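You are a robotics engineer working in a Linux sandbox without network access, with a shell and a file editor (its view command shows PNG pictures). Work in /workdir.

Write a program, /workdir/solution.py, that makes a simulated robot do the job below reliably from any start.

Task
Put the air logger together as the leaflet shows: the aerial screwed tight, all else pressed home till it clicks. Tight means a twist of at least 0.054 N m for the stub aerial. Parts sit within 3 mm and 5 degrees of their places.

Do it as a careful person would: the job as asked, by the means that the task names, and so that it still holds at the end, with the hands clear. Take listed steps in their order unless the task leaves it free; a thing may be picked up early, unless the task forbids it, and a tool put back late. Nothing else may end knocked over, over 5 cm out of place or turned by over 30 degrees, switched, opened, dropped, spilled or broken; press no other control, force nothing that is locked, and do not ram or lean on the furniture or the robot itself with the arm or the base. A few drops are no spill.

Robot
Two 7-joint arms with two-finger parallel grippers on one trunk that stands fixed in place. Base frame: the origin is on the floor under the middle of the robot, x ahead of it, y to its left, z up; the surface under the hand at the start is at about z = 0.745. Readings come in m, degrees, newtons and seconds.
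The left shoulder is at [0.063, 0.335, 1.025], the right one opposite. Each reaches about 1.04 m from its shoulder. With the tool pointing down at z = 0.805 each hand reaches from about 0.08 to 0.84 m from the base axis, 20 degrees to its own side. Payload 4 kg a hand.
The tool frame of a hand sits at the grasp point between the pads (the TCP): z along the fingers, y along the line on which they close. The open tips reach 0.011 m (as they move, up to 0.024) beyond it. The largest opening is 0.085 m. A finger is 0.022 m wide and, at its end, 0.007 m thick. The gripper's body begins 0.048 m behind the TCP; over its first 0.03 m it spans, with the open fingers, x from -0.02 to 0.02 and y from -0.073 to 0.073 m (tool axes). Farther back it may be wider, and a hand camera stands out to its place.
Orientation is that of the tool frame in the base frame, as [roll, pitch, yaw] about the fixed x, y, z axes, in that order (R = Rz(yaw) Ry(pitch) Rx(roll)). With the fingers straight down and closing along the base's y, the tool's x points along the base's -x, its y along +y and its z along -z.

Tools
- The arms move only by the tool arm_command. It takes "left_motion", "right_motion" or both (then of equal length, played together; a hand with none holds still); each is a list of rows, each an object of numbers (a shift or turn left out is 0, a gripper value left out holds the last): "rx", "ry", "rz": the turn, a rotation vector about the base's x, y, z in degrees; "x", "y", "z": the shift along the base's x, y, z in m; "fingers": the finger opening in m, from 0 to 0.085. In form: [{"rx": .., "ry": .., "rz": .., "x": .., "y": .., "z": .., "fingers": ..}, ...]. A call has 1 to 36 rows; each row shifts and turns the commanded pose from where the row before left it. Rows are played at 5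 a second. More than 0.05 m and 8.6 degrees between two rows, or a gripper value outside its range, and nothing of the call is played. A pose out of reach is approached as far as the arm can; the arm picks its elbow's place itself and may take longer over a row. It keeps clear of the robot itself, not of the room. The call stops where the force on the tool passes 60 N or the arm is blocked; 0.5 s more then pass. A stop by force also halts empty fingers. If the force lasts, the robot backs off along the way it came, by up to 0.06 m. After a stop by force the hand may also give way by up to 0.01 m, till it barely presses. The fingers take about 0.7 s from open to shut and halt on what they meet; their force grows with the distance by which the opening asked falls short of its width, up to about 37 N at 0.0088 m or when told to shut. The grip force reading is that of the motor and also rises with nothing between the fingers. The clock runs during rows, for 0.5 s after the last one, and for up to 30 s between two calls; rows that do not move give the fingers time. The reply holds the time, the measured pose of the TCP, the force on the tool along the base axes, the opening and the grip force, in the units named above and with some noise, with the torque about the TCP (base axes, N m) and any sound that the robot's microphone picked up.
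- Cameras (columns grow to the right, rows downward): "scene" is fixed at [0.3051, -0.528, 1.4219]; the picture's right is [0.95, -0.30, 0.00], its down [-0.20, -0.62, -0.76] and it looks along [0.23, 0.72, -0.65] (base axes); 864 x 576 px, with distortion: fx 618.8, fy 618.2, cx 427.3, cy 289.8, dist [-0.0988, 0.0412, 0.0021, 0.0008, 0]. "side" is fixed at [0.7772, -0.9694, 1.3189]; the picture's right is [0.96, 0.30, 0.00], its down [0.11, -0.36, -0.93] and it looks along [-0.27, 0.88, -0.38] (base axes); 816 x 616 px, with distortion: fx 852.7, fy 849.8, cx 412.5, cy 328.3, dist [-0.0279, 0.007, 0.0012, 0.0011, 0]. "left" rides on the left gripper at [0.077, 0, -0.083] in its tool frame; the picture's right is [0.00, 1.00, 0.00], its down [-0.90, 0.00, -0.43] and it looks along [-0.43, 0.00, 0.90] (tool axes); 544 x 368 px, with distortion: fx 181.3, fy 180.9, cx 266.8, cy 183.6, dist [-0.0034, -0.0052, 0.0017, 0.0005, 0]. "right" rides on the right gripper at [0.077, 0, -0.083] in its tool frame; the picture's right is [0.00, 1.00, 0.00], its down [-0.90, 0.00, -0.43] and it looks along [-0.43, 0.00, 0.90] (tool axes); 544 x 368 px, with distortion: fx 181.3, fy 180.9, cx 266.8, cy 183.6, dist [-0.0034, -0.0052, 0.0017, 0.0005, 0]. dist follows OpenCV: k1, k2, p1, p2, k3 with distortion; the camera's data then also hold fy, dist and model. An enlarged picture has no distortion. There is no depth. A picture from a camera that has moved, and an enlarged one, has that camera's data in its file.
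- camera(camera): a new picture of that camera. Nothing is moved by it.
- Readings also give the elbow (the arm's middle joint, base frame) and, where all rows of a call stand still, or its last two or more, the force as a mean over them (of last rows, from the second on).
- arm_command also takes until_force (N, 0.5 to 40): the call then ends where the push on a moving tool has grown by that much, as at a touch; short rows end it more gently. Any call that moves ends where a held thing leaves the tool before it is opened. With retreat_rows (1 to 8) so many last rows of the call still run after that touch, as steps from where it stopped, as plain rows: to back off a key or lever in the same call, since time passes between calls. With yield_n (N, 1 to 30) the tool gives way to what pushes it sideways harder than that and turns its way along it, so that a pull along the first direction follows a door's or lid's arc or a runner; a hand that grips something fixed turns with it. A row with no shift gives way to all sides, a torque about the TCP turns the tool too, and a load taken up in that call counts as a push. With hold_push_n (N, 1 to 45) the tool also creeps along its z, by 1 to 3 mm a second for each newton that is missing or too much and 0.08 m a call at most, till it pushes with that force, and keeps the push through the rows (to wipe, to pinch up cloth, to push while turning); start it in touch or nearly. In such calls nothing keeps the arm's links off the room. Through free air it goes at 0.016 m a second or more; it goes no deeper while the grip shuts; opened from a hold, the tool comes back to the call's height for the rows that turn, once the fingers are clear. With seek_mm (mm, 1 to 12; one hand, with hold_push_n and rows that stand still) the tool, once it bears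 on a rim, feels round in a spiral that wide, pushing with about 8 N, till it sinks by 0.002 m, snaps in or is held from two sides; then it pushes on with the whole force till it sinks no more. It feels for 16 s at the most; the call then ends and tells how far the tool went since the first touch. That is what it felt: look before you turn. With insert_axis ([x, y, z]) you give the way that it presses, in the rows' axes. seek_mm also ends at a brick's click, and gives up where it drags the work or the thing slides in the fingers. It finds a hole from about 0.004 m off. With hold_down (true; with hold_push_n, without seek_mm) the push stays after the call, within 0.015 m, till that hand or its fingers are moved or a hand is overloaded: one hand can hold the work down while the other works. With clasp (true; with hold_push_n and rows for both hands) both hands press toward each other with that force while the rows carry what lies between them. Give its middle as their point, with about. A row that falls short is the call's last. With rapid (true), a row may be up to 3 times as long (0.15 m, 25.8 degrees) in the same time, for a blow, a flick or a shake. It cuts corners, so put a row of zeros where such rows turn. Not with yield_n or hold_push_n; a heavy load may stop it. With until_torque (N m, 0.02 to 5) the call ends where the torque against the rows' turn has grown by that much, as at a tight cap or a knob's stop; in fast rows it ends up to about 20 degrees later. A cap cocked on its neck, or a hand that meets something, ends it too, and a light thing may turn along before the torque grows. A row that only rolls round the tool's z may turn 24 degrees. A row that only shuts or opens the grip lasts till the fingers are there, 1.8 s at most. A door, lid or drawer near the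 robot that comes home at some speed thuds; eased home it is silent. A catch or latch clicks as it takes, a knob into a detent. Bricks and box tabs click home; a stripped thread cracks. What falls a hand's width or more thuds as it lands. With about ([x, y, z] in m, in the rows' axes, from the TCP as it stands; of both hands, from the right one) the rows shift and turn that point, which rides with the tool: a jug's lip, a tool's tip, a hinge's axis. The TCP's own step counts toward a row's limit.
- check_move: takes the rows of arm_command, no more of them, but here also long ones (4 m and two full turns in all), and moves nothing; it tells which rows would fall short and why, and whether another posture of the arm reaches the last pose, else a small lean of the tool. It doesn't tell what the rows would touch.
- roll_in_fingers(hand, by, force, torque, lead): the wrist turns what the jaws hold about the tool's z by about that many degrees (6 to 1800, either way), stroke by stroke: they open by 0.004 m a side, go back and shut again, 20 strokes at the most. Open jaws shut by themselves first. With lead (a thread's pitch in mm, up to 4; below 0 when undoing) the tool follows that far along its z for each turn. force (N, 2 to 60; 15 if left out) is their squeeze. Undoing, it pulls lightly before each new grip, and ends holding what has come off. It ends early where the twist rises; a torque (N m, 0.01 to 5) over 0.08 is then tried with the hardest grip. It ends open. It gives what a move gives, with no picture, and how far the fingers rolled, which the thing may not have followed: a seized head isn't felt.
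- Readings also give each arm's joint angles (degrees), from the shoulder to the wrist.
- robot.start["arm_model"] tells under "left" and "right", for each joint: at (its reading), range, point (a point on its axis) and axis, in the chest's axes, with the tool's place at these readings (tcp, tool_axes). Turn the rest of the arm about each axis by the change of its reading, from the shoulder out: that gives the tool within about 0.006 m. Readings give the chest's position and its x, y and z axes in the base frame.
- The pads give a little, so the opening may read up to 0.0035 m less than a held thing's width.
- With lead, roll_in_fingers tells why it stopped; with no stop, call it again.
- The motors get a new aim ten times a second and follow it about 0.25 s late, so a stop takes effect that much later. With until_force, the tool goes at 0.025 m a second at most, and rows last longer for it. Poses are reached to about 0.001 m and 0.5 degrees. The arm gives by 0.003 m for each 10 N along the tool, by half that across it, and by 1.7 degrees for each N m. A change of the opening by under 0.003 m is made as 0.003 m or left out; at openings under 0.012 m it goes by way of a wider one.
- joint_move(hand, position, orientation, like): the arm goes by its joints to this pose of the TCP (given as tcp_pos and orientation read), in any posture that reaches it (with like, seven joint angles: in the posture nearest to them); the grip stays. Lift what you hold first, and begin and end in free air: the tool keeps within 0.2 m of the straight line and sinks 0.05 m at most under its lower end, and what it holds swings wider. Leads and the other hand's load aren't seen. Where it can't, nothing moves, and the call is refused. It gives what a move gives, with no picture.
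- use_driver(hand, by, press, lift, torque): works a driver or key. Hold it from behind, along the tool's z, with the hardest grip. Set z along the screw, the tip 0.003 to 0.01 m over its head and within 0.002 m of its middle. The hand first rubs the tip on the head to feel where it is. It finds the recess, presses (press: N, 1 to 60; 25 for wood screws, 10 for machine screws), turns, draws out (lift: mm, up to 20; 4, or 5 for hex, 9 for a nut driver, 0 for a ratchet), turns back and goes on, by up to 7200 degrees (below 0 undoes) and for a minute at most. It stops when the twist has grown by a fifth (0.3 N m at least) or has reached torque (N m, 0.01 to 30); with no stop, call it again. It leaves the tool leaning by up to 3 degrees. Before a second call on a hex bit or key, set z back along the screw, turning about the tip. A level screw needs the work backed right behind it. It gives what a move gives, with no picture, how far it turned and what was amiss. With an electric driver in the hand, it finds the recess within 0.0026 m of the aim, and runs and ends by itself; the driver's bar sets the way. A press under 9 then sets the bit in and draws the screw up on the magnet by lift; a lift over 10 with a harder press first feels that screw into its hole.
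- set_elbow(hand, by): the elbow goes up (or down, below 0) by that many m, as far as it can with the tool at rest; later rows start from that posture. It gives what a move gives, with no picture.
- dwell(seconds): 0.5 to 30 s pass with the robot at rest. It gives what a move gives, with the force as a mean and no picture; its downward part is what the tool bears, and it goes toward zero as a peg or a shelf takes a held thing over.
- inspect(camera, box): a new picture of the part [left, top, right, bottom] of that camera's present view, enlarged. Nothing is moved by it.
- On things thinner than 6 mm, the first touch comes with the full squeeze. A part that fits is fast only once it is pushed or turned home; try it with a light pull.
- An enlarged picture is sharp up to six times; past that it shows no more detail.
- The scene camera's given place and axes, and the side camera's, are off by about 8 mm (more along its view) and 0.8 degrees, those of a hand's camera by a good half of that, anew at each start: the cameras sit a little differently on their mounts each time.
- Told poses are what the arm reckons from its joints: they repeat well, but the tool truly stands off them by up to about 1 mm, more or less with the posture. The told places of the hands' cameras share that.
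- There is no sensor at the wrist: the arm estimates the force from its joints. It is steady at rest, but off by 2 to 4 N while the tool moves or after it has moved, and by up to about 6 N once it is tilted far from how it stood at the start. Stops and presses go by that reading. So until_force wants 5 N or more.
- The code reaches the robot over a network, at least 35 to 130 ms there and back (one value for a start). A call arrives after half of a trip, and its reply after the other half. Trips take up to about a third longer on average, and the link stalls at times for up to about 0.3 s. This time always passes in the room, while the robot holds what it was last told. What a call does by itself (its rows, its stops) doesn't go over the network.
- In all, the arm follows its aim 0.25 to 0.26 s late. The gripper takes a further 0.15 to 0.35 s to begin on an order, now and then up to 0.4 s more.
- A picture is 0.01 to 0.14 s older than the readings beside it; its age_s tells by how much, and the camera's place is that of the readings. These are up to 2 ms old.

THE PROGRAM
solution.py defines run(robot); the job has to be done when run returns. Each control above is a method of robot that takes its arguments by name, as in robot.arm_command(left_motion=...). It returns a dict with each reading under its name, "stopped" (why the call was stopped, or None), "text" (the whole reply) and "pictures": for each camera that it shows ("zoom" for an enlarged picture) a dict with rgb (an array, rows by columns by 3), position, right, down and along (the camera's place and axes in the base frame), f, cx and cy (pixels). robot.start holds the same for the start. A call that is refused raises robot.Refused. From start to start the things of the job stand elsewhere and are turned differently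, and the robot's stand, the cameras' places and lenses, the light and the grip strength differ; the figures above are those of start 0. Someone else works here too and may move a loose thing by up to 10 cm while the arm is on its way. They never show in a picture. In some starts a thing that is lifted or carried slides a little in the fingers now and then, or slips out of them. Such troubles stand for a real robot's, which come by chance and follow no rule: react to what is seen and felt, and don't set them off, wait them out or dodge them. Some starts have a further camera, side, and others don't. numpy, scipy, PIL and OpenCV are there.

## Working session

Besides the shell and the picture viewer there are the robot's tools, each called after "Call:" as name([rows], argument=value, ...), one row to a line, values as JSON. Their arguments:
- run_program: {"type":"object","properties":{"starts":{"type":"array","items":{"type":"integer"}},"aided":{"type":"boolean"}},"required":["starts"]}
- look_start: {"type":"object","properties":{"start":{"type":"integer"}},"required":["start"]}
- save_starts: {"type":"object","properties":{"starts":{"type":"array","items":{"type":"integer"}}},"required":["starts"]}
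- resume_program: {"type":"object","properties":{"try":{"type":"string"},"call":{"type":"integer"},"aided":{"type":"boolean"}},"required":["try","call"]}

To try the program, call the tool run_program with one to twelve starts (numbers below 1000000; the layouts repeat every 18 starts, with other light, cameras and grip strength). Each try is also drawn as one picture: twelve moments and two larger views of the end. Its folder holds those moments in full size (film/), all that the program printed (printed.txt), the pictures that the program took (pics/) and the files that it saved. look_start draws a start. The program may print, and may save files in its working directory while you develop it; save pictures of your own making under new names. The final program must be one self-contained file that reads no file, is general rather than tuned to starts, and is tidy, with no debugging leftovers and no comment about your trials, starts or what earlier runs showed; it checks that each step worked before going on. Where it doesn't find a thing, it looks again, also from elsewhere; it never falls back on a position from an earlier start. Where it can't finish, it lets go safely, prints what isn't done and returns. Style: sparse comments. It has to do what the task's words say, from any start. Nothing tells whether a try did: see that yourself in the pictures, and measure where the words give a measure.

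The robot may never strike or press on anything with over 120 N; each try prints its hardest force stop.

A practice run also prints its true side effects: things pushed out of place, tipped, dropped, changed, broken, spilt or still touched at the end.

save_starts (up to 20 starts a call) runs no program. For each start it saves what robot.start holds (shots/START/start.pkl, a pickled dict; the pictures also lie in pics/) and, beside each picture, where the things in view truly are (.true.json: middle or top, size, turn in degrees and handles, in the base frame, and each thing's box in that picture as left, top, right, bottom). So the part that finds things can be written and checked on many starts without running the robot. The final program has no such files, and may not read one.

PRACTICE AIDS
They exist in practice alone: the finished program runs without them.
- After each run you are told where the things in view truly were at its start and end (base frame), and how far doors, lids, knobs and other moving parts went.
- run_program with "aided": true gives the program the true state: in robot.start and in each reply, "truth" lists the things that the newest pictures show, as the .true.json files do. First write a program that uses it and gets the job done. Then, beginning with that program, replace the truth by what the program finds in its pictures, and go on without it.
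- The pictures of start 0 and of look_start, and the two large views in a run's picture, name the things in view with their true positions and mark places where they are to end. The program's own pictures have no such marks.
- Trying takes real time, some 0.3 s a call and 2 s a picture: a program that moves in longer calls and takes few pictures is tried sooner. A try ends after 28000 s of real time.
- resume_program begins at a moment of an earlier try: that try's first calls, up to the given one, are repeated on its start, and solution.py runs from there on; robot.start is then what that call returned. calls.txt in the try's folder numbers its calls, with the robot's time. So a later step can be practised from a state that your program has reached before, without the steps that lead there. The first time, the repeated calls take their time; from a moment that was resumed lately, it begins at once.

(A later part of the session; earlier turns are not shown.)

```bash
cd /workdir; cat src/e_find.py src/f_bench.py
```

```text
# ---------------------------------------------------------------- finding things on the bench

CELL = 2.0
GRID = level(np.mgrid[120:880:CELL, -340:600:CELL].reshape(2, -1).T, TABLE + 12).reshape(380, -1, 3)


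class Chart:
    """A whole picture laid flat on the bench, its colours taken relative to the bench's."""

    def __init__(self, view):
        pixels, local = view.project(GRID)
        rgb = view.sample(view.rgb, pixels)
        coarse = GRID[::4, ::4]
        hidden = view.blocked(coarse.reshape(-1, 3), 3).reshape(coarse.shape[:2]).astype(np.uint8)
        hidden = cv2.resize(hidden, GRID.shape[1::-1], interpolation=cv2.INTER_NEAREST)
        self.seen = view.within(pixels) & (local[..., 2] > 0) & (hidden == 0)
        bench = cv2.medianBlur(rgb.astype(np.uint8), 75)
        red, green, blue = np.log((rgb + 10) / (bench + 10.0)).transpose(2, 0, 1)
        self.light = (red + green + blue) / 3
        a, b = (red - blue) / 2 ** 0.5, (2 * green - red - blue) / 6 ** 0.5
        self.hue, self.vivid = np.degrees(np.arctan2(b, a)), np.hypot(a, b)

    def coloured(self, hue, spread, full):
        return np.minimum(self.vivid / full, 1) * np.exp(-(wrap(self.hue - hue) / spread) ** 2)

    def plain(self, full):
        return np.clip(self.light / full - 2 * self.vivid, 0, 1)

    def likeness(self, part):
        if part is GAS:
            blurred = cv2.GaussianBlur(self.light, (0, 0), 4)
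            speckled = np.minimum(abs(self.light - blurred) / 0.15, 1)
            return 0.3 * speckled * (self.vivid < 0.3) + self.coloured(-14, 16, 0.2)
        if part in (COVER, HOLDER):
            return self.plain(0.3)
        if part in (KNOB, AERIAL):
            return self.plain(-0.7)
        return self.coloured(*{BASE: (122, 25, 0.25), BATTERY: (22, 14, 0.9), DUST: (180, 14, 0.5),
                               DISPLAY: (-36, 18, 0.3), CAP: (151, 14, 0.45)}[part])


def stencil(length, width, yaw):
    """Mean inside a footprint, less the mean of a band round it."""
    half = int((length / 2 + 22) / CELL)
    x, y = (np.mgrid[-half:half + 1, -half:half + 1].T @ turn([0, 0, yaw])[:2, :2]).T * CELL
    outside = np.maximum(abs(x) - length / 2, abs(y) - width / 2)
    inner, band = outside < 0, (outside > 6) & (outside < 18)
    return (inner / inner.sum() - 1.5 * band / band.sum()).astype(np.float32)


def candidates(shape, colours, charts, taken, count):
    """Spots and turns where the colours of these parts show in several charts, the best first."""
    length, width = sorted((shape.high - shape.low)[:2], reverse=True)
    yaws = np.arange(0, 180, 10) if length > 2 * width else [0]
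    maps = [(np.max([chart.likeness(part) for part in colours], axis=0) * chart.seen)
            .astype(np.float32) for chart in charts]
    seen = np.array([chart.seen for chart in charts])
    scores = []
    for yaw in yaws:
        kernel = stencil(length, width, yaw)
        logs = np.log(np.maximum([cv2.filter2D(m, -1, kernel) for m in maps], 0) + 0.02)
        scores.append(np.exp((logs * seen).sum(axis=0) / np.maximum(seen.sum(axis=0), 1)) - 0.02)
    best = np.max(scores, axis=0) * np.minimum(seen.sum(axis=0) / 2, 1) ** 3
    for other, T in taken:
        local = apply(inverse(T), GRID)
        best[((local > other.low - 6) & (local < other.high + 6))[..., :2].all(axis=2)] = 0
    found = []
    for _ in range(count):
        cell = np.unravel_index(np.argmax(best), best.shape)
        if best[cell] < 0.02:
            break
        found.append((GRID[cell][:2], yaws[np.argmax([score[cell] for score in scores])], best[cell]))
        best[np.linalg.norm(GRID - GRID[cell], axis=2) < max(width * 0.7, 20)] = 0
    return found


def match(shape, view, guess, yaws, radius, rough=False):
    """The best fit within a radius of a guess; rough, if the camera's place is not yet known well."""
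    sigma, heights = (ROUGH, range(-20, 21, 5)) if rough else (RESTING, [0])
    trials = [spun(guess, shape.middle, (0, 0, yaw)) for yaw in yaws]
    found = search(shape, [view], trials, radius, 1.5, heights)
    return max((refine(shape, [view], fit.T, sigma) for fit in found), key=lambda fit: fit.score)


def turns(shape, period, within=180):
    """Trial turns, finer for larger things."""
    step = min(10.0, 200 / shape.radius)
    half = min(period / 2, within)
    return np.arange(-half, half + 0.1, step) if period else [0.0]


def stances(part):
    """The ways in which a part can lie, each with the turn after which it looks the same."""
    ways = [(pose(), part.period)]
    if part is not COVER:
        ways.append((pose(ry=90), 360))
    if part is not AERIAL:
        ways.append((pose(ry=180), part.period))
    if part.period == 180:
        ways.append((pose(rx=90), 360))
    return ways


def match_fallen(part, views, xy, radius, heights):
    """The best fit for a part that may lie any way up, also on other things."""
    shape, fits = part.shape, []
    step = 2.0 if shape.radius < 20 else 3.0
    lean = min(15.0, 600 / shape.radius)
    wobbles = [lean * np.array([x, y, z / 2]) for x in range(-2, 3) for y in range(-2, 3) for z in (-1, 0, 1)]
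    for stance, period in stances(part):
        trials = [grounded(shape, pose(*xy, rz=yaw) @ stance @ pose(*-shape.middle))
                  for yaw in turns(shape, period)[::2]]
        for rough in search(shape, views, trials, radius, step, heights, keep=3):
            leaning = [spun(rough.T, shape.middle, wobble) for wobble in wobbles]
            near = search(shape, views, leaning, 1.5 * step, step, (-5, 0, 5), keep=3)
            fits += [refine(shape, views, found.T, LOOSE, reaches=(4, 3, 1.5, 0.7, 0.4))
                     for found in [rough] + near]
    fits = [fit for fit in fits if apply(fit.T, shape.points)[:, 2].min() > TABLE - 3]
    trace("fallen", *[(round(f.score, 2), round(tilt(f.T))) for f in sorted(fits, key=lambda fit: -fit.score)[:8]])
    return max(fits, key=lambda fit: fit.score - tilt(fit.T) / 4000, default=Fit(pose(), 0.0))


def upended(part, views, T):
    """Whether the dark mark of a part shows on the other end than this pose has it."""
    half, votes = round(0.66 * part.shape.high[0]), 0.0
    grid = np.mgrid[-half:half:0.5, -half:half:0.5].T
    for end, z, way in (("foot", 0, -1), ("top", part.shape.high[2], 1)):
        patch = apply(T, level(grid.reshape(-1, 2), z))
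        for view in views:
            ray, pixels = view.camera[:3, 3] - patch.mean(axis=0), view.project(patch)[0]
            facing = way * ray @ T[:3, 2] / norm(ray)
            if facing > 0.2 and view.within(pixels).all() and not view.blocked(patch[::7]).any():
                face = view.sample(view.rgb, pixels.reshape(grid.shape)).max(axis=2) + 5
                filled = cv2.morphologyEx(face, cv2.MORPH_CLOSE, np.ones((17, 17), np.uint8))
                marked = np.percentile(1 - face / filled, 93) > 0.2
                trace("mark", end, round(facing, 2), np.percentile(1 - face / filled, 93))
                votes += facing if marked == (end == part.mark) else -facing
    return votes < 0
# ---------------------------------------------------------------- knowing where things are

LOOKOUTS = [(380, 250), (570, 250), (570, 0), (380, 0)]
SURE, LIKELY, FAINT = 0.68, 0.55, 0.42
FALL = 45.0


def around(shape, T, margin):
    low, high = shape.low - [margin, margin, 0], shape.high + [margin, margin, 0]
    return apply(T, block(*zip(low, high)))


class Bench:
    """The arms, and what their cameras have shown of the things on the bench."""

    def __init__(self, robot):
        self.arms = [Arm(robot, "left"), Arm(robot, "right")]
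        self.arm, self.room = None, Room()
        self.spots, self.fitted, self.ground = {}, (), []
        self.fallen, self.stance = {}, None

    def shape(self, part):
        if part is COVER and 45 < tilt(self.spots.get(part, pose())) < 135:
            return SHADED_COVER
        return logger(self.fitted) if part is BASE else part.shape

    def things(self, but=None):
        return [(self.shape(part), T) for part, T in self.spots.items() if part is not but]

    def note(self, part, T):
        self.spots[part] = T
        self.ground.append(T[:2, 3])
        points = np.vstack([apply(place, shape.points) for shape, place in self.things()])
        self.room.far = max(self.room.far, points[:, 0].max() + 8)
        self.room.side = max(self.room.side, abs(points[:, 1]).max() + 45)
        self.room.top = max(HEADROOM, points[:, 2].max() + 10)

    def forget(self, *parts):
        for part in parts:
            T, holder = self.spots.pop(part, None), self.spots.get(HOLDER)
            if part is AERIAL and T is not None and holder is not None and norm((T - holder)[:2, 3]) < 4:
                del self.spots[HOLDER]

    def use(self, arm):
        """Parks the other arm."""
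        if arm is not self.arm:
            for other in self.arms:
                if other is not arm:
                    self.rise(other)
                    other.travel(pointing((240, 390 * other.side, 1060), 0), self.room)
            self.arm = arm

    def rise(self, arm, height=None):
        lift = (height or self.room.top + 55) - arm.tool[2, 3]
        if lift > 4:
            arm.go(arm.drawn_in(pose(z=lift) @ arm.aim), step=35, rest=0)

    def look(self, part, T, margin, others=()):
        """A picture of a thing, with all else that may hide it."""
        arm, points = self.arm, around(self.shape(part), T, margin)
        if arm.tool[2, 3] < TABLE + 100:
            local = apply(inverse(arm.tool), points)
            local[:, 0] = np.maximum(local[:, 0], min(-30, local[:, 0].max() - 135))
            points = apply(arm.tool, local)
        return arm.look(points, [*self.things(but=part), *arm.burden(), *others])

    def survey(self):
        """Finds all things whose place is not known, the base first."""
        for part, xy in self.fallen.items():
            if part in self.missing() and xy is not None:
                self.examine(part, xy)
                self.fallen[part] = None
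        for again, (yaw, shift) in enumerate(((0, 0), (-25, -45), (25, 35))):
            if not self.missing():
                return
            lookouts = [pointing((x + shift, y - shift / 2, TABLE + 295), yaw) for x, y in LOOKOUTS]
            charts = self.charts(lookouts)
            if BASE not in self.spots:
                self.discover(BASE, charts, lookouts)
            if BASE not in self.spots:
                continue
            if not self.arm.calibrated:
                self.calibrate()
                charts = self.charts(lookouts)
            for part in self.missing():
                if part is AERIAL and HOLDER not in self.spots:
                    self.discover(HOLDER, charts, lookouts)
                if part not in self.spots and part not in self.fallen:
                    self.discover(part, charts, lookouts)
            for part in self.missing():
                if again or part in self.fallen:
                    found = candidates(part.shape, [part], charts, self.things(BASE), 5)
                    found.sort(key=lambda spot: max(0.0, spot[0][0] - self.room.far) / 60 - math.log(spot[2]))
                    spots = [xy for xy, _, _ in found[:2]]
                    spots += [apply(self.spots[BASE], (x, 0, 0))[:2] for x in (-50, 50) if again == 1]
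                    any(self.examine(part, xy) for xy in spots)
        if self.missing():
            raise Trouble("not found: " + ", ".join(part.name for part in self.missing()))

    def charts(self, lookouts):
        self.rise(self.arm)
        charts = []
        for lookout in lookouts:
            self.arm.travel(lookout, self.room)
            charts.append(Chart(self.arm.look(None, self.arm.burden())))
        return charts

    def missing(self):
        return [part for part in (BASE, COVER, AERIAL, BATTERY, DUST, CAP, DISPLAY, KNOB, GAS)
                if part not in (*self.spots, *self.fitted, self.arm.held)]

    def examine(self, part, xy):
        """Looks from three sides for a part that may have fallen near a spot."""
        arm, shape, views = self.arm, part.shape, []
        self.rise(arm)
        space = apply(pose(*xy, TABLE + 20), circle(FALL + shape.radius) @ np.eye(2, 3))
        for yaw in heading(xy - arm.shoulder[:2]) + np.array([-115, 0, 115]):
            T = pointing((*xy, self.room.top + 70), yaw) @ pose(x=35)
            with suppress(Blocked):
                arm.travel(pose(x=-self.room.beyond(arm.bulk(T))) @ T, self.room, play=3)
                views.append(arm.look(space))
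        if len(views) < 2:
            return False
        near = any(other.distance(apply(inverse(T), [[*xy, TABLE + 3]])) < FALL + shape.radius
                   for other, T in self.things())
        fit = match_fallen(part, views, xy, FALL, range(0, 48, 7) if near else (0,))
        trace("examine", part.name, xy, round(fit.score, 2), twist(fit.T), "tilt %.0f" % tilt(fit.T), dev_true(part, fit.T))
        if fit.score < LIKELY + 0.05:
            return False
        T = fit.T
        for view in views:
            view.blockers += self.things()
        if part.mark and upended(part, views, T):
            T = refine(shape, views, spun(T, shape.middle, 180 * T[:3, 1]), LOOSE).T
            trace("upended", tilt(T))
        if not part.period:
            T = T @ pose(rz=heading(T[2]))
        if tilt(T) < 6 and T[2, 3] < TABLE + (8 if part is AERIAL else 2):
            T = refine(shape, views, resting(T, 6 * (T[2, 3] > TABLE + 3))).T
        elif apply(T, shape.points)[:, 2].min() < TABLE + 1.5:
            T = grounded(shape, T)
        self.note(part, T)
        return True

    def discover(self, part, charts, lookouts):
        shape, colours = self.shape(part), [part]
        if part is BASE:
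            colours = [COVER] if COVER in self.fitted else [BASE, *self.fitted]
        spots = candidates(shape, colours, charts, self.things(), 4)
        if part is HOLDER:
            shape = PERCHED
        yaws = turns(shape, part.period)
        if part.period == 360:
            yaws = turns(shape, 360, within=12)
            yaws = np.r_[yaws, yaws + 180]
        for xy, yaw, _ in spots:
            guess = pose(*xy, TABLE, rz=yaw)
            for lookout in sorted(lookouts, key=lambda T: self.remoteness(T, xy))[:2]:
                self.arm.travel(lookout, self.room)
                view = self.arm.look(around(shape, guess, 28), self.things() + self.arm.burden())
                fit = match(shape, view, guess, yaws, 25, not self.arm.calibrated)
                trace("discover", part.name, xy, round(fit.score, 2), twist(fit.T))
                if fit.score > (LIKELY if part is BASE else SURE):
                    self.note(part, fit.T)
                    if part is HOLDER and refine(AERIAL.shape, [view], fit.T @ pose(z=6)).score > LIKELY:
                        self.note(AERIAL, fit.T @ pose(z=6))
                    return
                if fit.score < 0.45:
                    break

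    def recheck(self, part, radius, others=()):
        """Measures a thing again from where the hand is; forgets it if it has gone."""
        T, shape = self.spots[part], self.shape(part)
        view = self.look(part, T, radius + 4, others)
        fit = refine(shape, [view], T)
        if fit.score < SURE + 0.1 or norm((fit.T - T)[:3, 3]) > 2:
            yaws = turns(shape, part.period if tilt(T) < 20 else 360, 12)
            other = match(shape, view, T, yaws, radius)
            fit = max(fit, other, key=lambda fit: fit.score)
        trace("recheck", part.name, round(fit.score, 2), twist(fit.T), twist(inverse(T) @ fit.T)[[0, 1, 5]], dev_true(part, fit.T))
        if fit.score < (FAINT if norm((fit.T - T)[:3, 3]) < 1.5 else LIKELY):
            self.forget(part)
            raise Trouble(f"the {part.name} is not where it was")
        self.note(part, fit.T)
        return fit.T

    def remoteness(self, lookout, xy):
        here = self.arm.at(lookout)
        return norm(xy - lookout[:2, 3]) - 70 * here

    def calibrate(self):
        """Finds how the camera sits on the hand, from views of the base from four sides."""
        arm, shape = self.arm, self.shape(BASE)
        for _ in range(0 if arm.calibrated else 3):
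            guess = resting(self.spots[BASE])
            outward, seen = heading(guess[:3, 3] - arm.shoulder), []
            self.rise(arm)
            for yaw, height in ((-120, 215), (-40, 145), (40, 215), (120, 145)):
                arm.travel(pointing(apply(guess, (0, 0, height)), outward + yaw), self.room, play=3)
                view = self.look(BASE, guess, 25)
                fit = match(shape, view, guess, [-2, 0, 2], 25, rough=True)
                fit = refine(shape, [view], fit.T, ROUGH)
                trace("calib view", round(fit.score, 2), twist(fit.T))
                if fit.score > LIKELY:
                    seen.append((view.camera, fit))
            if len(seen) < 4:
                continue
            correction, T, misfit = hand_eye(seen, shape.middle)
            trace("calib", twist(correction), twist(T), misfit)
            if misfit < 1.0:
                arm.mount, arm.calibrated = arm.mount @ correction, True
                self.note(BASE, resting(T))
                return
        if not arm.calibrated:
            self.forget(BASE)
            raise Trouble("the hand's camera could not be calibrated")


def hand_eye(seen, middle):
    """The camera's correction and the thing's pose that agree best with all the views."""
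    centre = pose(*middle)
    start = resting(seen[0][1].T)
    slack = np.diag(np.square([0.3, 0.3, 0.4, 0.06, 0.06, 0.1]))
    weights = [np.linalg.inv(np.linalg.cholesky(fit.spread + slack)) for _, fit in seen]

    def gaps(x):
        T = start @ pose(*x[6:]) @ centre
        shown = [camera @ pose(*x[:6]) @ inverse(camera) @ fit.T @ centre for camera, fit in seen]
        return [np.r_[S[:3, 3] - T[:3, 3], twist(S @ inverse(T))[3:]] for S in shown]

    def errors(x):
        priors = x / [6, 6, 8, 0.6, 0.6, 0.6, FREE, FREE, 0.1, 0.05, 0.05, FREE]
        return np.concatenate([priors, *(w @ gap for w, gap in zip(weights, gaps(x)))])

    x = least_squares(errors, np.zeros(12)).x
    return pose(*x[:6]), start @ pose(*x[6:]), max(norm(gap[:2]) for gap in gaps(x))
```

```bash
cd /workdir; cat src/g_hands.py
```

```text
# ---------------------------------------------------------------- picking up and putting down

GAP = 14.0
CARRY = TABLE + 57
STILL = (0.02, 0.3, 0.02, 0.02, 0.02, 0.1)
SUNK = (0.02, 0.3, 5.0, 0.02, 0.02, 0.1)
SWUNG = (3.0, 0.3, 5.0, 0.02, 8.0, 0.1)
BITE = 5.0
DROP = pose(z=3)
LEANS = (0, 20, -20, 35, 50, -40, 90, -90, 140, -130, 180)
NEXT_LEAN = {180: 140, 140: 50, 90: 50, -90: -40, -130: -40}


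def span(part, yaw):
    """The part's width between fingers that are turned by this angle."""
    return 2 * part.shape.high[0] if part.period == 180 and yaw % 180 else part.width


def grip_on(part, yaw, lean=0.0):
    """The tool's pose in the part's frame; a hand that leans far takes the cover by its end."""
    x, reach = 0.0, fingertip(span(part, yaw))
    if part is COVER and 20 < abs(lean) < 180:
        x = -64 * np.sign(lean) * math.cos(math.radians(yaw))
    if abs(lean) > 35:
        waist = {AERIAL: 22, COVER: 13}.get(part, 9)
        return pointing((x, 0, waist), yaw, lean) @ pose(z=BITE - reach)
    tips = max(part.tips, 2 + 11 * math.sin(math.radians(abs(lean))))
    return pointing((x, 0, tips), yaw, lean) @ pose(z=-reach)


def stance_after(part, yaw, lean):
    """How a grip can set the part down, with the hand leaning no more than the bench allows."""
    pitch = 90 * math.ceil((lean - 50) / 90) if lean != -40 else 0
    return grounded(part.shape, pose(ry=-90 if lean == -130 else pitch) @ pose(rz=-yaw))


def clear_grip(part, yaw, lean, T):
    """The grip, slid till the pads clear the bench both at this pose and on setting down."""
    pads = np.vstack([pad.points for pad in hand_shape(round(span(part, yaw))).solids[:2]])
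    grip, options = grip_on(part, yaw, lean), []
    places = T, DROP @ stance_after(part, yaw, lean)
    for slide in sorted(range(-8, 9), key=abs):
        lowest = min(apply(place @ grip, pads + [slide, 0, 0])[:, 2].min() for place in places)
        back = max(0.0, TABLE + 1.8 - lowest) / 0.64
        options.append((min(BITE - back, 11 - abs(slide)), grip @ pose(x=slide, z=-back)))
    return max(options, key=lambda option: option[0])[1]


class Hands(Bench):
    def awkwardness(self, arm, T, opening, but, play=12):
        """How badly the hand fits in at a pose; None if the arm can't take it."""
        hand, cost = hand_shape(round(opening)), 0.0
        points, wrist = apply(T, hand.points), apply(T, arm.wrist)
        if points[:, 2].min() < TABLE + 0.5 or arm.short_by(T) > -6 or wrist[0] < 190:
            return None
        for place in (T, pose(z=70) @ T) if T[2, 2] > -0.98 else [T]:
            joints = next(arm.postures(place, arm.joints, play), None)
            if joints is None:
                return None
            cost += (max(0.0, 300 - wrist[0]) / 5 + max(0.0, joints[3] - 115)) * (1 + T[2, 2])
        for shape, place in self.things(but):
            if norm((place - T)[:2, 3]) < 220 + shape.radius:
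                clearance = hand.distance(apply(inverse(T) @ place, shape.skin)).min()
                cost += max(0.0, 12 - clearance) ** 2
        across = max(0.0, -arm.side * wrist[1] - 0.6 * wrist[0])
        return cost + across + self.room.overstep(points)

    def grasps(self, arm, part, lean=0, step=None):
        """Costs, turns and poses of the tool on a part for picking it up."""
        T = self.spots[part]
        outward = heading(T[:3, 3] - arm.shoulder)
        for yaw in range(0, 360, step or min(part.period, 180) or 15):
            tool = T @ grip_on(part, yaw, lean)
            if tool[2, 2] > -0.55 or abs(tool[2, 1]) > 0.55:
                continue
            grip = clear_grip(part, yaw, lean, T)
            cost = self.awkwardness(arm, T @ grip, span(part, yaw) + GAP, part)
            if cost is not None:
                cost += abs(wrap(heading(tool[:, 0]) - outward)) / 30 + 100 * abs(tool[2, 1]) * (not part.period)
                yield cost, yaw, grip

    def aloft(self, T, height):
        """The pose raised till the hand and its load are over a height."""
        return pose(z=max(0.0, height - self.arm.bulk(T)[:, 2].min())) @ T

    def headroom(self, path, margin, but=None):
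        """By how much a path has to be raised for the hand and its load to clear the things."""
        arm, lift = self.arm, 0
        bodies = [(hand_shape(round(arm.opening)), pose()), (arm.held.shape, arm.hold)]
        for shape, place in self.things(but):
            skin = apply(place, shape.skin)
            for T in path:
                while lift < 90 and norm((place - T)[:2, 3]) < 220 + shape.radius and any(
                        body.distance(apply(inverse(pose(z=lift) @ T @ hold), skin)).min() < margin
                        for body, hold in bodies):
                    lift += 5
        return lift

    def carry(self, goal):
        """Takes the load to over a pose, no higher than the things on the way call for."""
        arm = self.arm
        self.rise(arm, self.aloft(arm.aim, CARRY)[2, 3])
        goal = self.aloft(goal, CARRY)
        stops = [arm.joints] + [joints for _, joints in arm.route(goal, self.room)]
        path = [T for leg in zip(stops, stops[1:]) for T, _, _ in arm.sweep(*leg, 25)]
        lift = max([self.headroom(path, 18)] + [(self.aloft(T, TABLE + 30) - T)[2, 3] for T in path])
        trace("carry", lift, len(stops))
        self.rise(arm, arm.tool[2, 3] + lift)
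        arm.travel(pose(z=lift) @ goal, self.room)

    def pick(self, arm, part, grip, width):
        """Takes a part up; False if the arm can't go there."""
        standoff = fingertip(width) - apply(inverse(grip), part.shape.points)[:, 2].min() + 12
        try:
            self.use(arm)
            self.calibrate()
            self.rise(arm)
            over = self.spots[part] @ grip @ pose(z=-standoff - 40)
            arm.travel(self.aloft(over, self.room.top + 15), self.room)
        except Blocked:
            return False
        arm.go(self.recheck(part, 15) @ grip @ pose(z=-standoff), opening=width + GAP)
        T = self.recheck(part, 6)
        if arm.move(T @ grip, step=5, until_force=12):
            self.forget(*set(self.spots) - {HOLDER, BASE})
            raise Trouble("the fingers met something")
        arm.heard = ""
        arm.fingers(0)
        if abs(arm.opening - width) > 2.5:
            arm.fingers(width + GAP)
            self.forget(part)
            raise Trouble("the grip missed")
        view = self.look(part, T, 6)
        local = inverse(arm.tool) @ T
        centred = arm.tool @ pose(y=-apply(local, part.shape.middle)[1]) @ local
        fit = refine(part.shape, [view], centred)
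        arm.held, arm.hold = part, inverse(arm.tool) @ (fit.T if fit.score > FAINT else centred)
        trace("grip", round(fit.score, 2), twist(grip @ arm.hold), dev_true(part, fit.T))
        self.stance = pose(z=TABLE)
        del self.spots[part]
        arm.go(pose(z=20) @ arm.aim, step=8, rest=0)
        return True

    def regauge(self):
        """Measures how the part now sits in the fingers; False if it is not made out."""
        arm, shape = self.arm, self.arm.held.shape
        view = arm.look(around(shape, arm.tool @ arm.hold, 12))
        pads = pose(z=fingertip(round(arm.opening)) - 5)
        frame, hold = arm.tool @ pads, inverse(pads) @ arm.hold
        fits = [(refine(shape, [view], frame @ hold, sigma, frame), bonus)
                for sigma, bonus in ((STILL, 0.28), (SUNK, 0.18), (SWUNG, 0.0))]
        if max(fit.score for fit, _ in fits) < 0.65:
            fits += [(refine(shape, [view], frame @ pose(z=sunk, ry=swung) @ hold, SWUNG, frame), -0.04)
                     for sunk in (0, 4, 8) for swung in (-20, -10, 0, 10, 20)]
        fit = max(fits, key=lambda pair: pair[0].score + pair[1])[0]
        trace("regauge", *[(round(f.score, 2), twist(inverse(frame) @ f.T @ inverse(hold))[[0, 1, 2, 4]].round(2).tolist()) for f in [f for f, _ in fits[:3]] + [fit]], dev_true(arm.held, fit.T))
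        if fit.score > FAINT:
            arm.hold = inverse(arm.tool) @ fit.T
        return any(fit.score > FAINT for fit, _ in fits)

    def free_spots(self, part):
        """Clear places among the things, where both arms reach; the best first."""
        hull = ConvexHull(self.ground)
        spots = GRID[::10, ::10, :2].reshape(-1, 2)
        spots = spots[(spots @ hull.equations[:, :2].T + hull.equations[:, 2]).max(axis=1) < 0]
        points = level(spots, TABLE + 3)
        clear = np.min([shape.distance(apply(inverse(T), points)) for shape, T in self.things()], axis=0)
        reach = np.max([np.linalg.norm(spots - arm.shoulder[:2], axis=1) for arm in self.arms], axis=0)
        cost = np.maximum(part.shape.radius + 55 - clear, 0) + np.maximum(reach - 600, 0)
        return spots[np.argsort(cost + reach / 50)]

    def put_down(self, later=None):
        """Sets the held part on a clear spot of the bench, with room for a later grip."""
        arm, part, options = self.arm, self.arm.held, []
        for rank, xy in enumerate(self.free_spots(part)[:27:3]):
            for yaw in range(0, 360, 30):
                T = pose(*xy, rz=yaw) @ self.stance
                costs = [self.awkwardness(arm, DROP @ T @ grip, arm.opening + GAP, None)
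                         for grip in (inverse(arm.hold), later) if grip is not None]
                if None not in costs:
                    skin = apply(T, part.shape.skin)
                    clear = min((shape.distance(apply(inverse(place), skin)).min()
                                 for shape, place in self.things()), default=30)
                    options.append((sum(costs) + rank + max(0.0, 30 - clear) ** 2, T))
        for cost, T in sorted(options, key=lambda option: option[0])[:6]:
            trace("put_down", cost, twist(T))
            try:
                self.carry(T @ inverse(arm.hold))
            except Blocked:
                continue
            arm.go(pose(z=12) @ T @ inverse(arm.hold))
            self.regauge()
            arm.go(pose(z=8) @ T @ inverse(arm.hold))
            self.release()
            return self.note(part, T)
        raise Trouble("no clear spot to put it down")

    def release(self):
        """Lowers the load till it bears, and lets go."""
        arm = self.arm
        arm.lower(arm.bulk(arm.aim)[:, 2].min() - TABLE + 15, 5, step=2)
        arm.go(pose(z=0.3) @ arm.tool)
        self.let_go()

    def let_go(self, gap=GAP):
        arm = self.arm
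        nearest = apply(arm.hold, arm.held.shape.points)[:, 2].min()
        arm.held = None
        arm.fingers(arm.opening + gap)
        arm.go(arm.aim @ pose(z=min(-40, nearest - 35)), step=15)

    def handy(self):
        return sorted(self.arms, key=lambda arm: arm is not self.arm)

    def shift(self, part, limit):
        """Moves a part to where both arms reach it, and turns it toward upright on the way."""
        for lean, arm in product(LEANS, self.handy()):
            grasps = self.grasps(arm, part, lean, 90 if part.period == 180 else None)
            cost, yaw, grip = min(grasps, key=lambda grasp: grasp[0], default=(limit, 0, None))
            if cost < limit and self.pick(arm, part, grip, span(part, yaw)):
                trace("shift", arm.hand, lean, yaw, cost, part.name)
                self.stance = stance_after(part, yaw, lean)
                later = NEXT_LEAN.get(lean)
                self.put_down(later and clear_grip(part, yaw, later, self.stance))
                return True
        return False

    def make_room(self, part):
        """Moves away the loose part that lies nearest to this one."""
        skin = apply(self.spots[part], part.shape.skin)
        gaps = {other: other.shape.distance(apply(inverse(T), skin)).min()
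                for other, T in self.spots.items() if other not in (part, BASE, HOLDER, AERIAL)}
        return any(self.shift(other, 60) for other in sorted(gaps, key=gaps.get) if gaps[other] < 35)
```

```bash
cd /workdir; cat src/h_job.py; cat dev.py; cat dv.py
```

```text
# ---------------------------------------------------------------- the job

NUDGES = [(0, 0), (0, 0), (0.8, 0), (-0.8, 0), (0, 0.8), (0, -0.8), (1.4, 0), (-1.4, 0)]
STROKE = 144
THREAD, PITCH = 4.0, 1.0
TWIST = 0.07
ATTEMPTS = 7
PUSH = 28
HOME = 1.5
SEATED = (0.03, 0.5, 3.0, 0.005, 0.005, 0.3)


class Job(Hands):
    tight = False

    def assemble(self):
        """Returns the parts that could not be fitted."""
        for step, part in enumerate(STEPS):
            if not self.install(part):
                return STEPS[step:]
        return []

    def install(self, part):
        for attempt in range(ATTEMPTS):
            try:
                if attempt:
                    self.back_off()
                self.use(self.arm or self.arms[0])
                self.survey()
                if self.lies_in_place(part):
                    self.forget(part)
                    self.fitted += (part,)
                if part not in self.fitted:
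                    self.fetch(part)
                    self.fit(part)
                self.fasten(part)
                return True
            except Trouble as trouble:
                print(f"{part.name}: {trouble}")
                if isinstance(trouble, Slipped):
                    self.fallen[trouble.part] = self.arm.tool[:2, 3]
        return False

    def back_off(self):
        arm = self.arm or self.arms[0]
        if not arm.held:
            arm.fingers(arm.opening + 8)
        self.rise(arm)

    def withdraw(self):
        """Leaves the hand empty and clear of everything."""
        arm = self.arm or self.arms[0]
        for way in (self.put_down, self.release, self.let_go):
            with suppress(Trouble):
                if arm.held:
                    way()
        with suppress(Trouble):
            self.back_off()
            self.rise(arm, self.room.top + 125)

    def seat(self, part):
        return self.spots[BASE] @ pose(*part.seat)

    def seatings(self, arm, part, yaws=(0, 180)):
        """Costs and turns of the tool on the base for fitting a part; best with the base in view."""
        sweep = (0, STROKE / 2, STROKE) if part is AERIAL else (0,)
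        for yaw in range(0, 360, 20) if part is AERIAL else yaws:
            costs = [self.awkwardness(arm, self.seat(part) @ grip_on(part, yaw - turned),
                                      part.width + GAP, BASE) for turned in sweep]
            if part is AERIAL and None not in costs:
                rolls = [next(arm.postures(self.seat(part) @ grip_on(part, yaw - turned), arm.joints, 12))[6]
                         for turned in (0, STROKE)]
                costs.append(None if np.ptp(rolls) > 180 else max(costs) + max(0, np.abs(rolls).max() - 125))
            if None not in costs:
                yield max(costs) + 20 * np.sign(part.seat[0]) * math.cos(math.radians(yaw)), yaw

    def fetch(self, part):
        """Gets a part upright into a hand that can seat it, by way of other spots if need be."""
        for _ in range(7):
            if self.arm.held is part and tilt(self.arm.hold) > 168 and tilt(self.stance) < 1:
                return
            if self.arm.held:
                self.put_down()
            if not (self.take(part, 60) or self.shift(part, 60) or self.make_room(part)
                    or self.take(part, 150) or self.shift(part, 150)):
                self.forget(part)
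                raise Trouble("no hand can get at it")
        raise Trouble("no arm reaches both it and its place")

    def take(self, part, limit):
        T = self.spots[part]
        if tilt(T) > 1 or (T[2, 3] > TABLE + 1 and part is not AERIAL):
            return False
        for arm in self.handy():
            plans = []
            for cost, yaw, grip in self.grasps(arm, part):
                if part is COVER or not plans:
                    later = min(self.seatings(arm, part, [yaw] if part is COVER else (0, 180)), default=None)
                if later and cost < limit:
                    plans.append((cost + later[0], yaw, grip))
            for cost, yaw, grip in sorted(plans, key=lambda plan: plan[0])[:2]:
                trace("plan", arm.hand, cost, yaw)
                if self.pick(arm, part, grip, part.width):
                    return True
        return False

    def lies_in_place(self, part):
        if part not in self.spots:
            return False
        T = inverse(self.seat(part)) @ self.spots[part]
        askew = abs(wrap(heading(T[:, 0]) * 360 / part.period)) * part.period / 360 if part.period else 0
        return norm(T[:2, 3]) < 1.6 and T[2, 3] < part.inside + 0.5 and max(tilt(T), askew) < 5

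    def over_seat(self, part, yaw, height):
        """The tool's pose that holds the part this high over its seat."""
        grip = inverse(self.arm.hold)
        spin = wrap(yaw - heading(grip[:, 0]))
        if part.period:
            spin = part.period * round(spin / part.period)
        return self.seat(part) @ pose(z=height, rz=spin) @ grip

    def offset(self, part):
        """Where the held part is, seen from its seat."""
        return (inverse(self.seat(part)) @ self.arm.tool @ self.arm.hold)[:3, 3]

    def fit(self, part):
        """Carries the held part to its seat and leaves it there."""
        arm = self.arm
        yaws = [180 * round(heading(inverse(arm.hold)[:, 0]) / 180)] if part is COVER else (0, 180)
        _, yaw = min(self.seatings(arm, part, yaws), default=(None, None))
        if yaw is None:
            self.put_down()
            raise Trouble("its place is out of this hand's reach")
        over, away = self.over_seat(part, yaw, part.entry + 7), 45 + 0.65 * part.width
        self.carry(min((self.aside(over, side) for side in (-away, away)), key=self.detour))
        self.recheck(BASE, 15)
        if not self.land(part, yaw):
            self.put_down()
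            raise Trouble("it has to be taken afresh")
        self.fitted += (part,)
        if part is not AERIAL:
            self.let_go(8)

    def aside(self, T, by):
        """A pose shifted across the base."""
        return pose(*by * self.spots[BASE][:3, 1]) @ T

    def detour(self, T):
        arm = self.arm
        return (norm((T - arm.tool)[:2, 3]) + 2 * self.headroom([T], 8, BASE)
                + 10 * max(0.0, arm.short_by(T) + 6) + 3 * self.room.overstep(arm.bulk(T)))

    def come_in(self, part, goal):
        """Comes down beside the base, as far as the loose things allow, and across to a pose."""
        path = [self.aside(goal, by) for by in np.linspace(self.offset(part)[1], 0, 8)]
        if norm((path[0] - goal)[:2, 3]) > 10:
            lift = pose(z=self.headroom(path, 8, BASE))
            trace("come_in", lift[2, 3])
            self.arm.go(self.arm.drawn_in(lift @ path[0]), rest=0)
            if lift[2, 3]:
                self.arm.go(self.arm.drawn_in(lift @ goal), rest=0)
        self.arm.go(goal)

    def land(self, part, yaw):
        """Lowers the part till it bears and pushes it in; again, a little aside, if it meets a rim."""
        arm = self.arm
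        for attempt, nudge in enumerate(NUDGES):
            if not self.held_straight():
                break
            self.come_in(part, self.over_seat(part, yaw, part.entry + 7))
            if part is not COVER:
                self.recheck(BASE, 5)
            if not self.held_straight():
                break
            arm.settle(self.over_seat(part, yaw, part.entry + 2) @ pose(*nudge))
            trace("before", self.offset(part))
            arm.heard = ""
            if not arm.lower(part.entry + 12, 7):
                break
            trace("touch", self.offset(part), arm.heard)
            limit = part.inside + (0.08 if part is AERIAL else 0.25) * attempt
            if self.offset(part)[2] > limit and not self.clicked():
                self.wiggle()
                arm.lower(part.entry + 6, 5)
                trace("wiggled", self.offset(part), arm.heard)
            if self.offset(part)[2] < limit or self.clicked():
                if part is AERIAL:
                    return True
                arm.lower(24, PUSH, step=2)
                trace("pushed", self.offset(part), arm.heard)
                if self.clicked():
                    return True
                if self.held_straight(3) and self.offset(part)[2] < min(part.inside - 0.5, 2.5):
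                    return True
            arm.go(pose(z=part.entry + 5 - self.offset(part)[2]) @ arm.tool, step=8)
        return False

    def held_straight(self, within=12):
        return self.regauge() and tilt(self.arm.hold) > 180 - within

    def wiggle(self):
        """Rubs the part round a small circle, so that it can drop off a rim into its place."""
        path = np.vstack([[0, 0], circle(1.0, count=8), circle(1.5, count=8), [0, 0]])
        self.arm.play([{"x": x, "y": y} for x, y in (np.diff(path, axis=0) / 1000).tolist()])

    def clicked(self):
        heard = self.arm.heard
        return max(heard.rfind("snap"), heard.rfind("click")) > heard.rfind("pop")

    def fasten(self, part):
        """Sees that a part on its seat is home, and works on it till it is."""
        if part is AERIAL and not self.tight:
            self.screw()
        for _ in range(3):
            height = self.standing_height(part)
            if part is AERIAL or self.clicked():
                if height is None or height < HOME:
                    return
                if part is AERIAL:
                    raise Trouble("it is tight but not down")
            elif height is None:
                self.fitted = self.fitted[:-1]
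                raise Slipped(part, "it is not on its seat")
            if self.press(part) and height < HOME:
                return
        raise Trouble("it does not go home")

    def standing_height(self, part):
        """How far over its seat a part is seen to stand; None if it is not made out."""
        T = self.recheck(BASE, 18 if part is AERIAL else 8) @ pose(*part.seat)
        rest = logger(self.fitted[:-1]), self.spots[BASE]
        rims = [] if part.rim is None else [(Shape(Solid(prism(part.rim, BOARD, RIM))), rest[1])]
        view = self.arm.look(around(part.shape, T, 8), rims + [rest] * (part is not COVER))
        frame = pose(*T[:3, 3], rz=heading(self.arm.tool[:, 0]))
        fit = max((refine(part.shape, [view], T @ pose(z=height), SEATED, frame)
                   for height in (0, 3)), key=lambda fit: fit.score)
        trace("DONE", part.name, self.arm.heard.split(), round(fit.score, 2), "height", (inverse(T) @ fit.T)[:3, 3], dev_seat(part))
        return (inverse(T) @ fit.T)[2, 3] if fit.score > LIKELY else None

    def press(self, part):
        """Presses on top of a part with the shut fingers; True if the full force was reached."""
        arm = self.arm
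        _, yaw = min(self.seatings(arm, part), default=(0, 0))
        top = self.seat(part) @ pose(z=part.shape.high[2] + fingertip(0))
        if not arm.at(top @ pointing((0, 0, 20), yaw)):
            self.rise(arm)
            arm.travel(top @ pointing((0, 0, 90), yaw), self.room)
        arm.fingers(0)
        arm.go(top @ pointing((0, 0, 14), yaw))
        pressed = arm.lower(45, PUSH + 8, step=2)
        arm.go(top @ pointing((0, 0, 20), yaw))
        arm.fingers(part.width + GAP)
        return pressed

    def wind_back(self, yaw, height=0.0):
        """Turns the open hand back round the aerial, for a new grip."""
        arm, goal = self.arm, self.seat(AERIAL) @ pose(z=height) @ grip_on(AERIAL, yaw)
        angle = heading((inverse(arm.aim) @ goal)[:, 0])
        count = math.ceil(abs(angle) / 24) or 1
        row = dict(zip(("rx", "ry", "rz"), (arm.aim[:3, 2] * angle / count).tolist()))
        arm.aim = arm.aim @ pose(rz=angle)
        if arm.play([row] * count + [{}]):
            raise Trouble("the hand met something")
        arm.go(goal)

    def stroke(self, angle):
        """Turns the aerial, pressing so that the thread takes and the logger stays put."""
        arm = self.arm
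        arm.fingers(AERIAL.width - 4.4)
        if arm.opening < AERIAL.width - 3:
            raise Trouble("the fingers closed on nothing")
        arm.go(pose(z=-6) @ arm.aim, rest=0)
        arm.go(arm.aim @ pose(rz=angle), rest=0)
        arm.go(pose(z=6) @ arm.aim)
        arm.fingers(AERIAL.width + 9)

    def straddle(self):
        """Brings the open fingers down round the aerial on its post; returns how high it stands."""
        arm = self.arm
        _, yaw = min(self.seatings(arm, AERIAL), default=(0, 0))
        self.rise(arm)
        arm.fingers(AERIAL.width + GAP)
        arm.travel(self.seat(AERIAL) @ pose(z=85) @ grip_on(AERIAL, yaw), self.room)
        self.recheck(BASE, 15)
        height = self.standing_height(AERIAL)
        if height is None:
            self.fitted = self.fitted[:-1]
            raise Slipped(AERIAL, "it is not on its post")
        arm.go(self.seat(AERIAL) @ pose(z=height) @ grip_on(AERIAL, yaw), step=8)
        return height

    def screw(self):
        """Turns the aerial down its thread, and at the last by feel, till twice running it is tight."""
        arm, stops = self.arm, 0
        height = THREAD if arm.held else self.straddle() - 1
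        arm.held = None
        yaw = heading((inverse(self.seat(AERIAL)) @ arm.tool)[:, 0])
        while height > 0.9 * PITCH:
            self.stroke(STROKE)
            height -= PITCH * STROKE / 360
            self.wind_back(yaw, height)
            trace("stroke", height, arm.joints, dev_seat(AERIAL))
        for _ in range(16):
            stopped = arm.call("roll_in_fingers", hand=arm.hand, by=STROKE, force=30, torque=TWIST, lead=PITCH)
            arm.aim = arm.tool
            trace("roll", stopped, arm.reply.get("fingers rolled"))
            if "twist" not in str(stopped):
                stops = 0
            else:
                stops = stops + 1 if arm.reply.get("fingers rolled", 0) < 15 else 1
            self.wind_back(yaw)
            if stops == 2:
                self.stroke(9)
                self.tight = True
                return arm.go(pose(z=75) @ arm.aim)
        raise Trouble("it does not come tight")


def run(robot):
    job = Job(robot)
    left = job.assemble()
    job.withdraw()
    print("Not fitted: " + ", ".join(part.name for part in left) if left else "The logger is assembled.")

# ================================================================ DEV
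import pickle as _pk, time as _time, sys as _sys, traceback as _tb
np.set_printoptions(precision=2,suppress=True,linewidth=220)
class Dev:
    log=[]; truth={}; n=0; last={}; out=open('trace.txt','w'); notes=[]
_print=print
def trace(*a): _print(*a,file=Dev.out,flush=True)
def print(*a):
    if not globals().get('QUIET') or a[0] in('real','LEFT'): _print(*a)
    trace('PRINT',*a)
class Proxy:
    def __init__(s,r):
        s._r=r; s.start=r.start; s.Refused=r.Refused; s._note(r.start)
    def _note(s,r):
        for k,v in r.items():
            if k not in('pictures','text'): Dev.last[k]=v
        for x in r.get('truth') or []: Dev.truth[x['name']]=x
    def __getattr__(s,k):
        f=getattr(s._r,k)
        def g(**a):
            who=[x.name for x in _tb.extract_stack()[:-1] if x.name not in('g','call','play','move','go','run','_run','_run_code','<module>','<genexpr>','<listcomp>','wrapped','__call__')][-3:]
            try: r=f(**a)
            except s.Refused as e:
                print('REFUSED',k,e,a.get('hand'),np.round(a.get('position',0),3),np.round(a.get('orientation',0))); raise
            s._note(r); Dev.n+=1
            if k=='inspect':
                p=dict(r['pictures']['zoom']); p['rgb']=cv2.imencode('.jpg',p['rgb'][...,::-1],[cv2.IMWRITE_JPEG_QUALITY,97,cv2.IMWRITE_JPEG_SAMPLING_FACTOR,cv2.IMWRITE_JPEG_SAMPLING_FACTOR_444])[1]
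                Dev.log.append(dict(n=Dev.n,who=who,pic=p,hand=a['camera'],read={k:v for k,v in Dev.last.items() if k.startswith(a['camera'])},truth=dict(Dev.truth),fits=[]))
            else:
                h=a.get('hand') or [x for x in('left','right') if x+'_motion' in a][0] if k!='dwell' else 'left'
                opt={k:v for k,v in a.items() if k not in('hand','position','orientation','like') and not k.endswith('_motion')}
                ex={k:v for k,v in r.items() if v and not k.startswith(("left_","right_","chest","stopped","left joints","right joints")) and k not in('pictures','text','truth','clock')}
                trace(f"  [{Dev.n}] {r['clock']:.0f}s {'/'.join(who[-2:])} {h[0]} {np.array(r[h+'_tcp_pos'])*1000} {r[h+'_orientation']} o={r[h+'_opening']*1000:.1f} F={r[h+'_force']}"+(f" Tq={r[h+'_torque']}" if 'stroke' in who or 'screw' in who else ''),opt or '',
                      ('q=%s'%np.round(r[h+'_joint angles']).astype(int)+(' LIKE %s'%np.round(a['like']) if abs(np.array(a['like'])-r[h+'_joint angles']).max()>8 else '')) if k=='joint_move' else '',('STOP '+r['stopped'][:110]) if r['stopped'] else '',ex or '')
            return r
        return g
_View=View
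class View(_View):
    def __init__(s,*a,**k):
        _View.__init__(s,*a,**k); s.entry=Dev.log[-1] if Dev.log else None
        if s.entry is not None: s.entry['camera']=s.camera
_refine=refine
def refine(shape,views,T,*a,**k):
    f=_refine(shape,views,T,*a,**k)
    for v in views:
        if getattr(v,'entry',None) is None: continue
        P,n,t,_=v.outline(shape,f.T)
        if len(P):
            uv=v.project(P)[0]; o,st=v.edges(uv,n,t,3)
            v.entry['fits'].append(dict(uv=uv.astype(np.float16),hit=((abs(o)<1.2)&(st>1.5*v.floor)).any(1),score=f.score,T=f.T,T0=T,size=tuple(shape.high-shape.low)))
    return f
TRUE={BASE:'logger base',BATTERY:'battery pack',DUST:'dust sensor',DISPLAY:'display module',GAS:'gas sensor',COVER:'logger cover',CAP:'inlet cap',KNOB:'menu knob',AERIAL:'stub aerial',HOLDER:'aerial holder'}
def dev_true(part,T):
    t=Dev.truth.get(TRUE[part])
    if not t: return ''
    return 'true-est %s tilt %s'%(np.array(t['centre'])*1000-apply(T,part.shape.middle),t['tilt'])
def dev_seat(part):
    t,b=Dev.truth.get(TRUE[part]),Dev.truth.get('logger base')
    if not t: return ''
    B=pose(*np.array(b['centre'][:2])*1000,TABLE,rz=b['yaw'])
    return 'seat err %s tilt %s'%(apply(inverse(B),np.r_[t['centre'][:2],t['foot_top_z'][0]]*1000)-part.seat,t['tilt'])
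_run=run
def run(robot):
    t=_time.time(); c=_time.process_time()
    try: _run(Proxy(robot))
    except BaseException: _tb.print_exc(file=_sys.stdout)
    print('real',round(_time.time()-t),'cpu',round(_time.process_time()-c),'pictures',len(Dev.log))
    _pk.dump(Dev.log,open('log.pkl','wb'))
import sys,glob,pickle,os; sys.path.insert(0,'/workdir')
from tools import montage, load, truth
for f in sorted(glob.glob('/workdir/src/[a-z]_*.py')): exec(compile(open(f).read(),f,'exec'))
trace=print
np.set_printoptions(precision=2,suppress=True,linewidth=220)
def getlog(d):
    L=pickle.load(open(d+'/log.pkl','rb'))
    for l in L:
        if l['pic']['rgb'].ndim<3: l['pic']['rgb']=cv2.imdecode(l['pic']['rgb'],1)[...,::-1].copy()
    return L
def toolT(l):
    h=l['hand']; return placed(l['read'][h+'_tcp_pos'],Rotation.from_euler('xyz',l['read'][h+'_orientation'],degrees=True))
def viewof(l,others=()):
    return View(l['pic'],l['camera'],[(hand_shape(round(l['read'][l['hand']+'_opening']*1000),palm=False),toolT(l)),*others])
def bright(im): return (255*(im/225.).clip(0,1)**0.7).astype(np.uint8)
def shown(l,which=-1):
    im=bright(l['pic']['rgb']); last={}
    for f in l['fits']:
        if f['size'] not in last or which==-1 or f['score']>last[f['size']]['score']: last[f['size']]=f
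    for f in last.values():
        for (u,v),h in zip(f['uv'].astype(float),f['hit']): cv2.circle(im,(int(round(u)),int(round(v))),1,(0,255,0) if h else (255,0,0),-1)
    t=f"{l['n']} {'/'.join(l['who'][-2:])} "+' '.join('%.2f'%f['score'] for f in last.values())
    cv2.putText(im,t,(3,16),0,0.55,(0,0,0),3); cv2.putText(im,t,(3,16),0,0.55,(255,255,0),1)
    return im
def draw(l,v,S,f,txt=''):
    img=bright(l['pic']['rgb']); P,n,t,_=v.outline(S,f.T)
    if len(P):
        uv=v.project(P)[0]; o,s=v.edges(uv,n,t,4); hit=((abs(o)<max(1.2,.2/v.scale(P.mean(0))))&(s>1.5*v.floor)).any(1)
        for (a,b),h in zip(uv,hit): cv2.circle(img,(int(round(a)),int(round(b))),1,(0,255,0) if h else (255,0,0),-1)
    cv2.putText(img,'%d %.2f %s'%(l['n'],f.score,txt),(3,16),0,0.55,(255,255,0),1)
    return img
SURVEYS={int(d.split('start')[1]):d for d in glob.glob('/workdir/runs/009_*')+glob.glob('/workdir/runs/010_*')}
NAMES={'logger base':BASE,'battery pack':BATTERY,'dust sensor':DUST,'display module':DISPLAY,'gas sensor':GAS,'logger cover':COVER,'inlet cap':CAP,'menu knob':KNOB,'stub aerial':AERIAL}
if __name__=='__main__':
    L=getlog(glob.glob('/workdir/runs/'+sys.argv[1]+'*')[0]); a=sys.argv[2:]
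    want=[]
    for x in a:
        if '-' in x: p,q=x.split('-'); want+=range(int(p),int(q)+1)
        else: want.append(int(x))
    ims=[shown(l) for l in L if l['n'] in want]; n=len(ims)
    montage(ims,2 if n<=4 else 3 if n<=9 else 4 if n<=16 else 5,'/workdir/pics/m.png',1 if n<=4 else 0.85 if n<=9 else 0.7 if n<=16 else 0.56)
```

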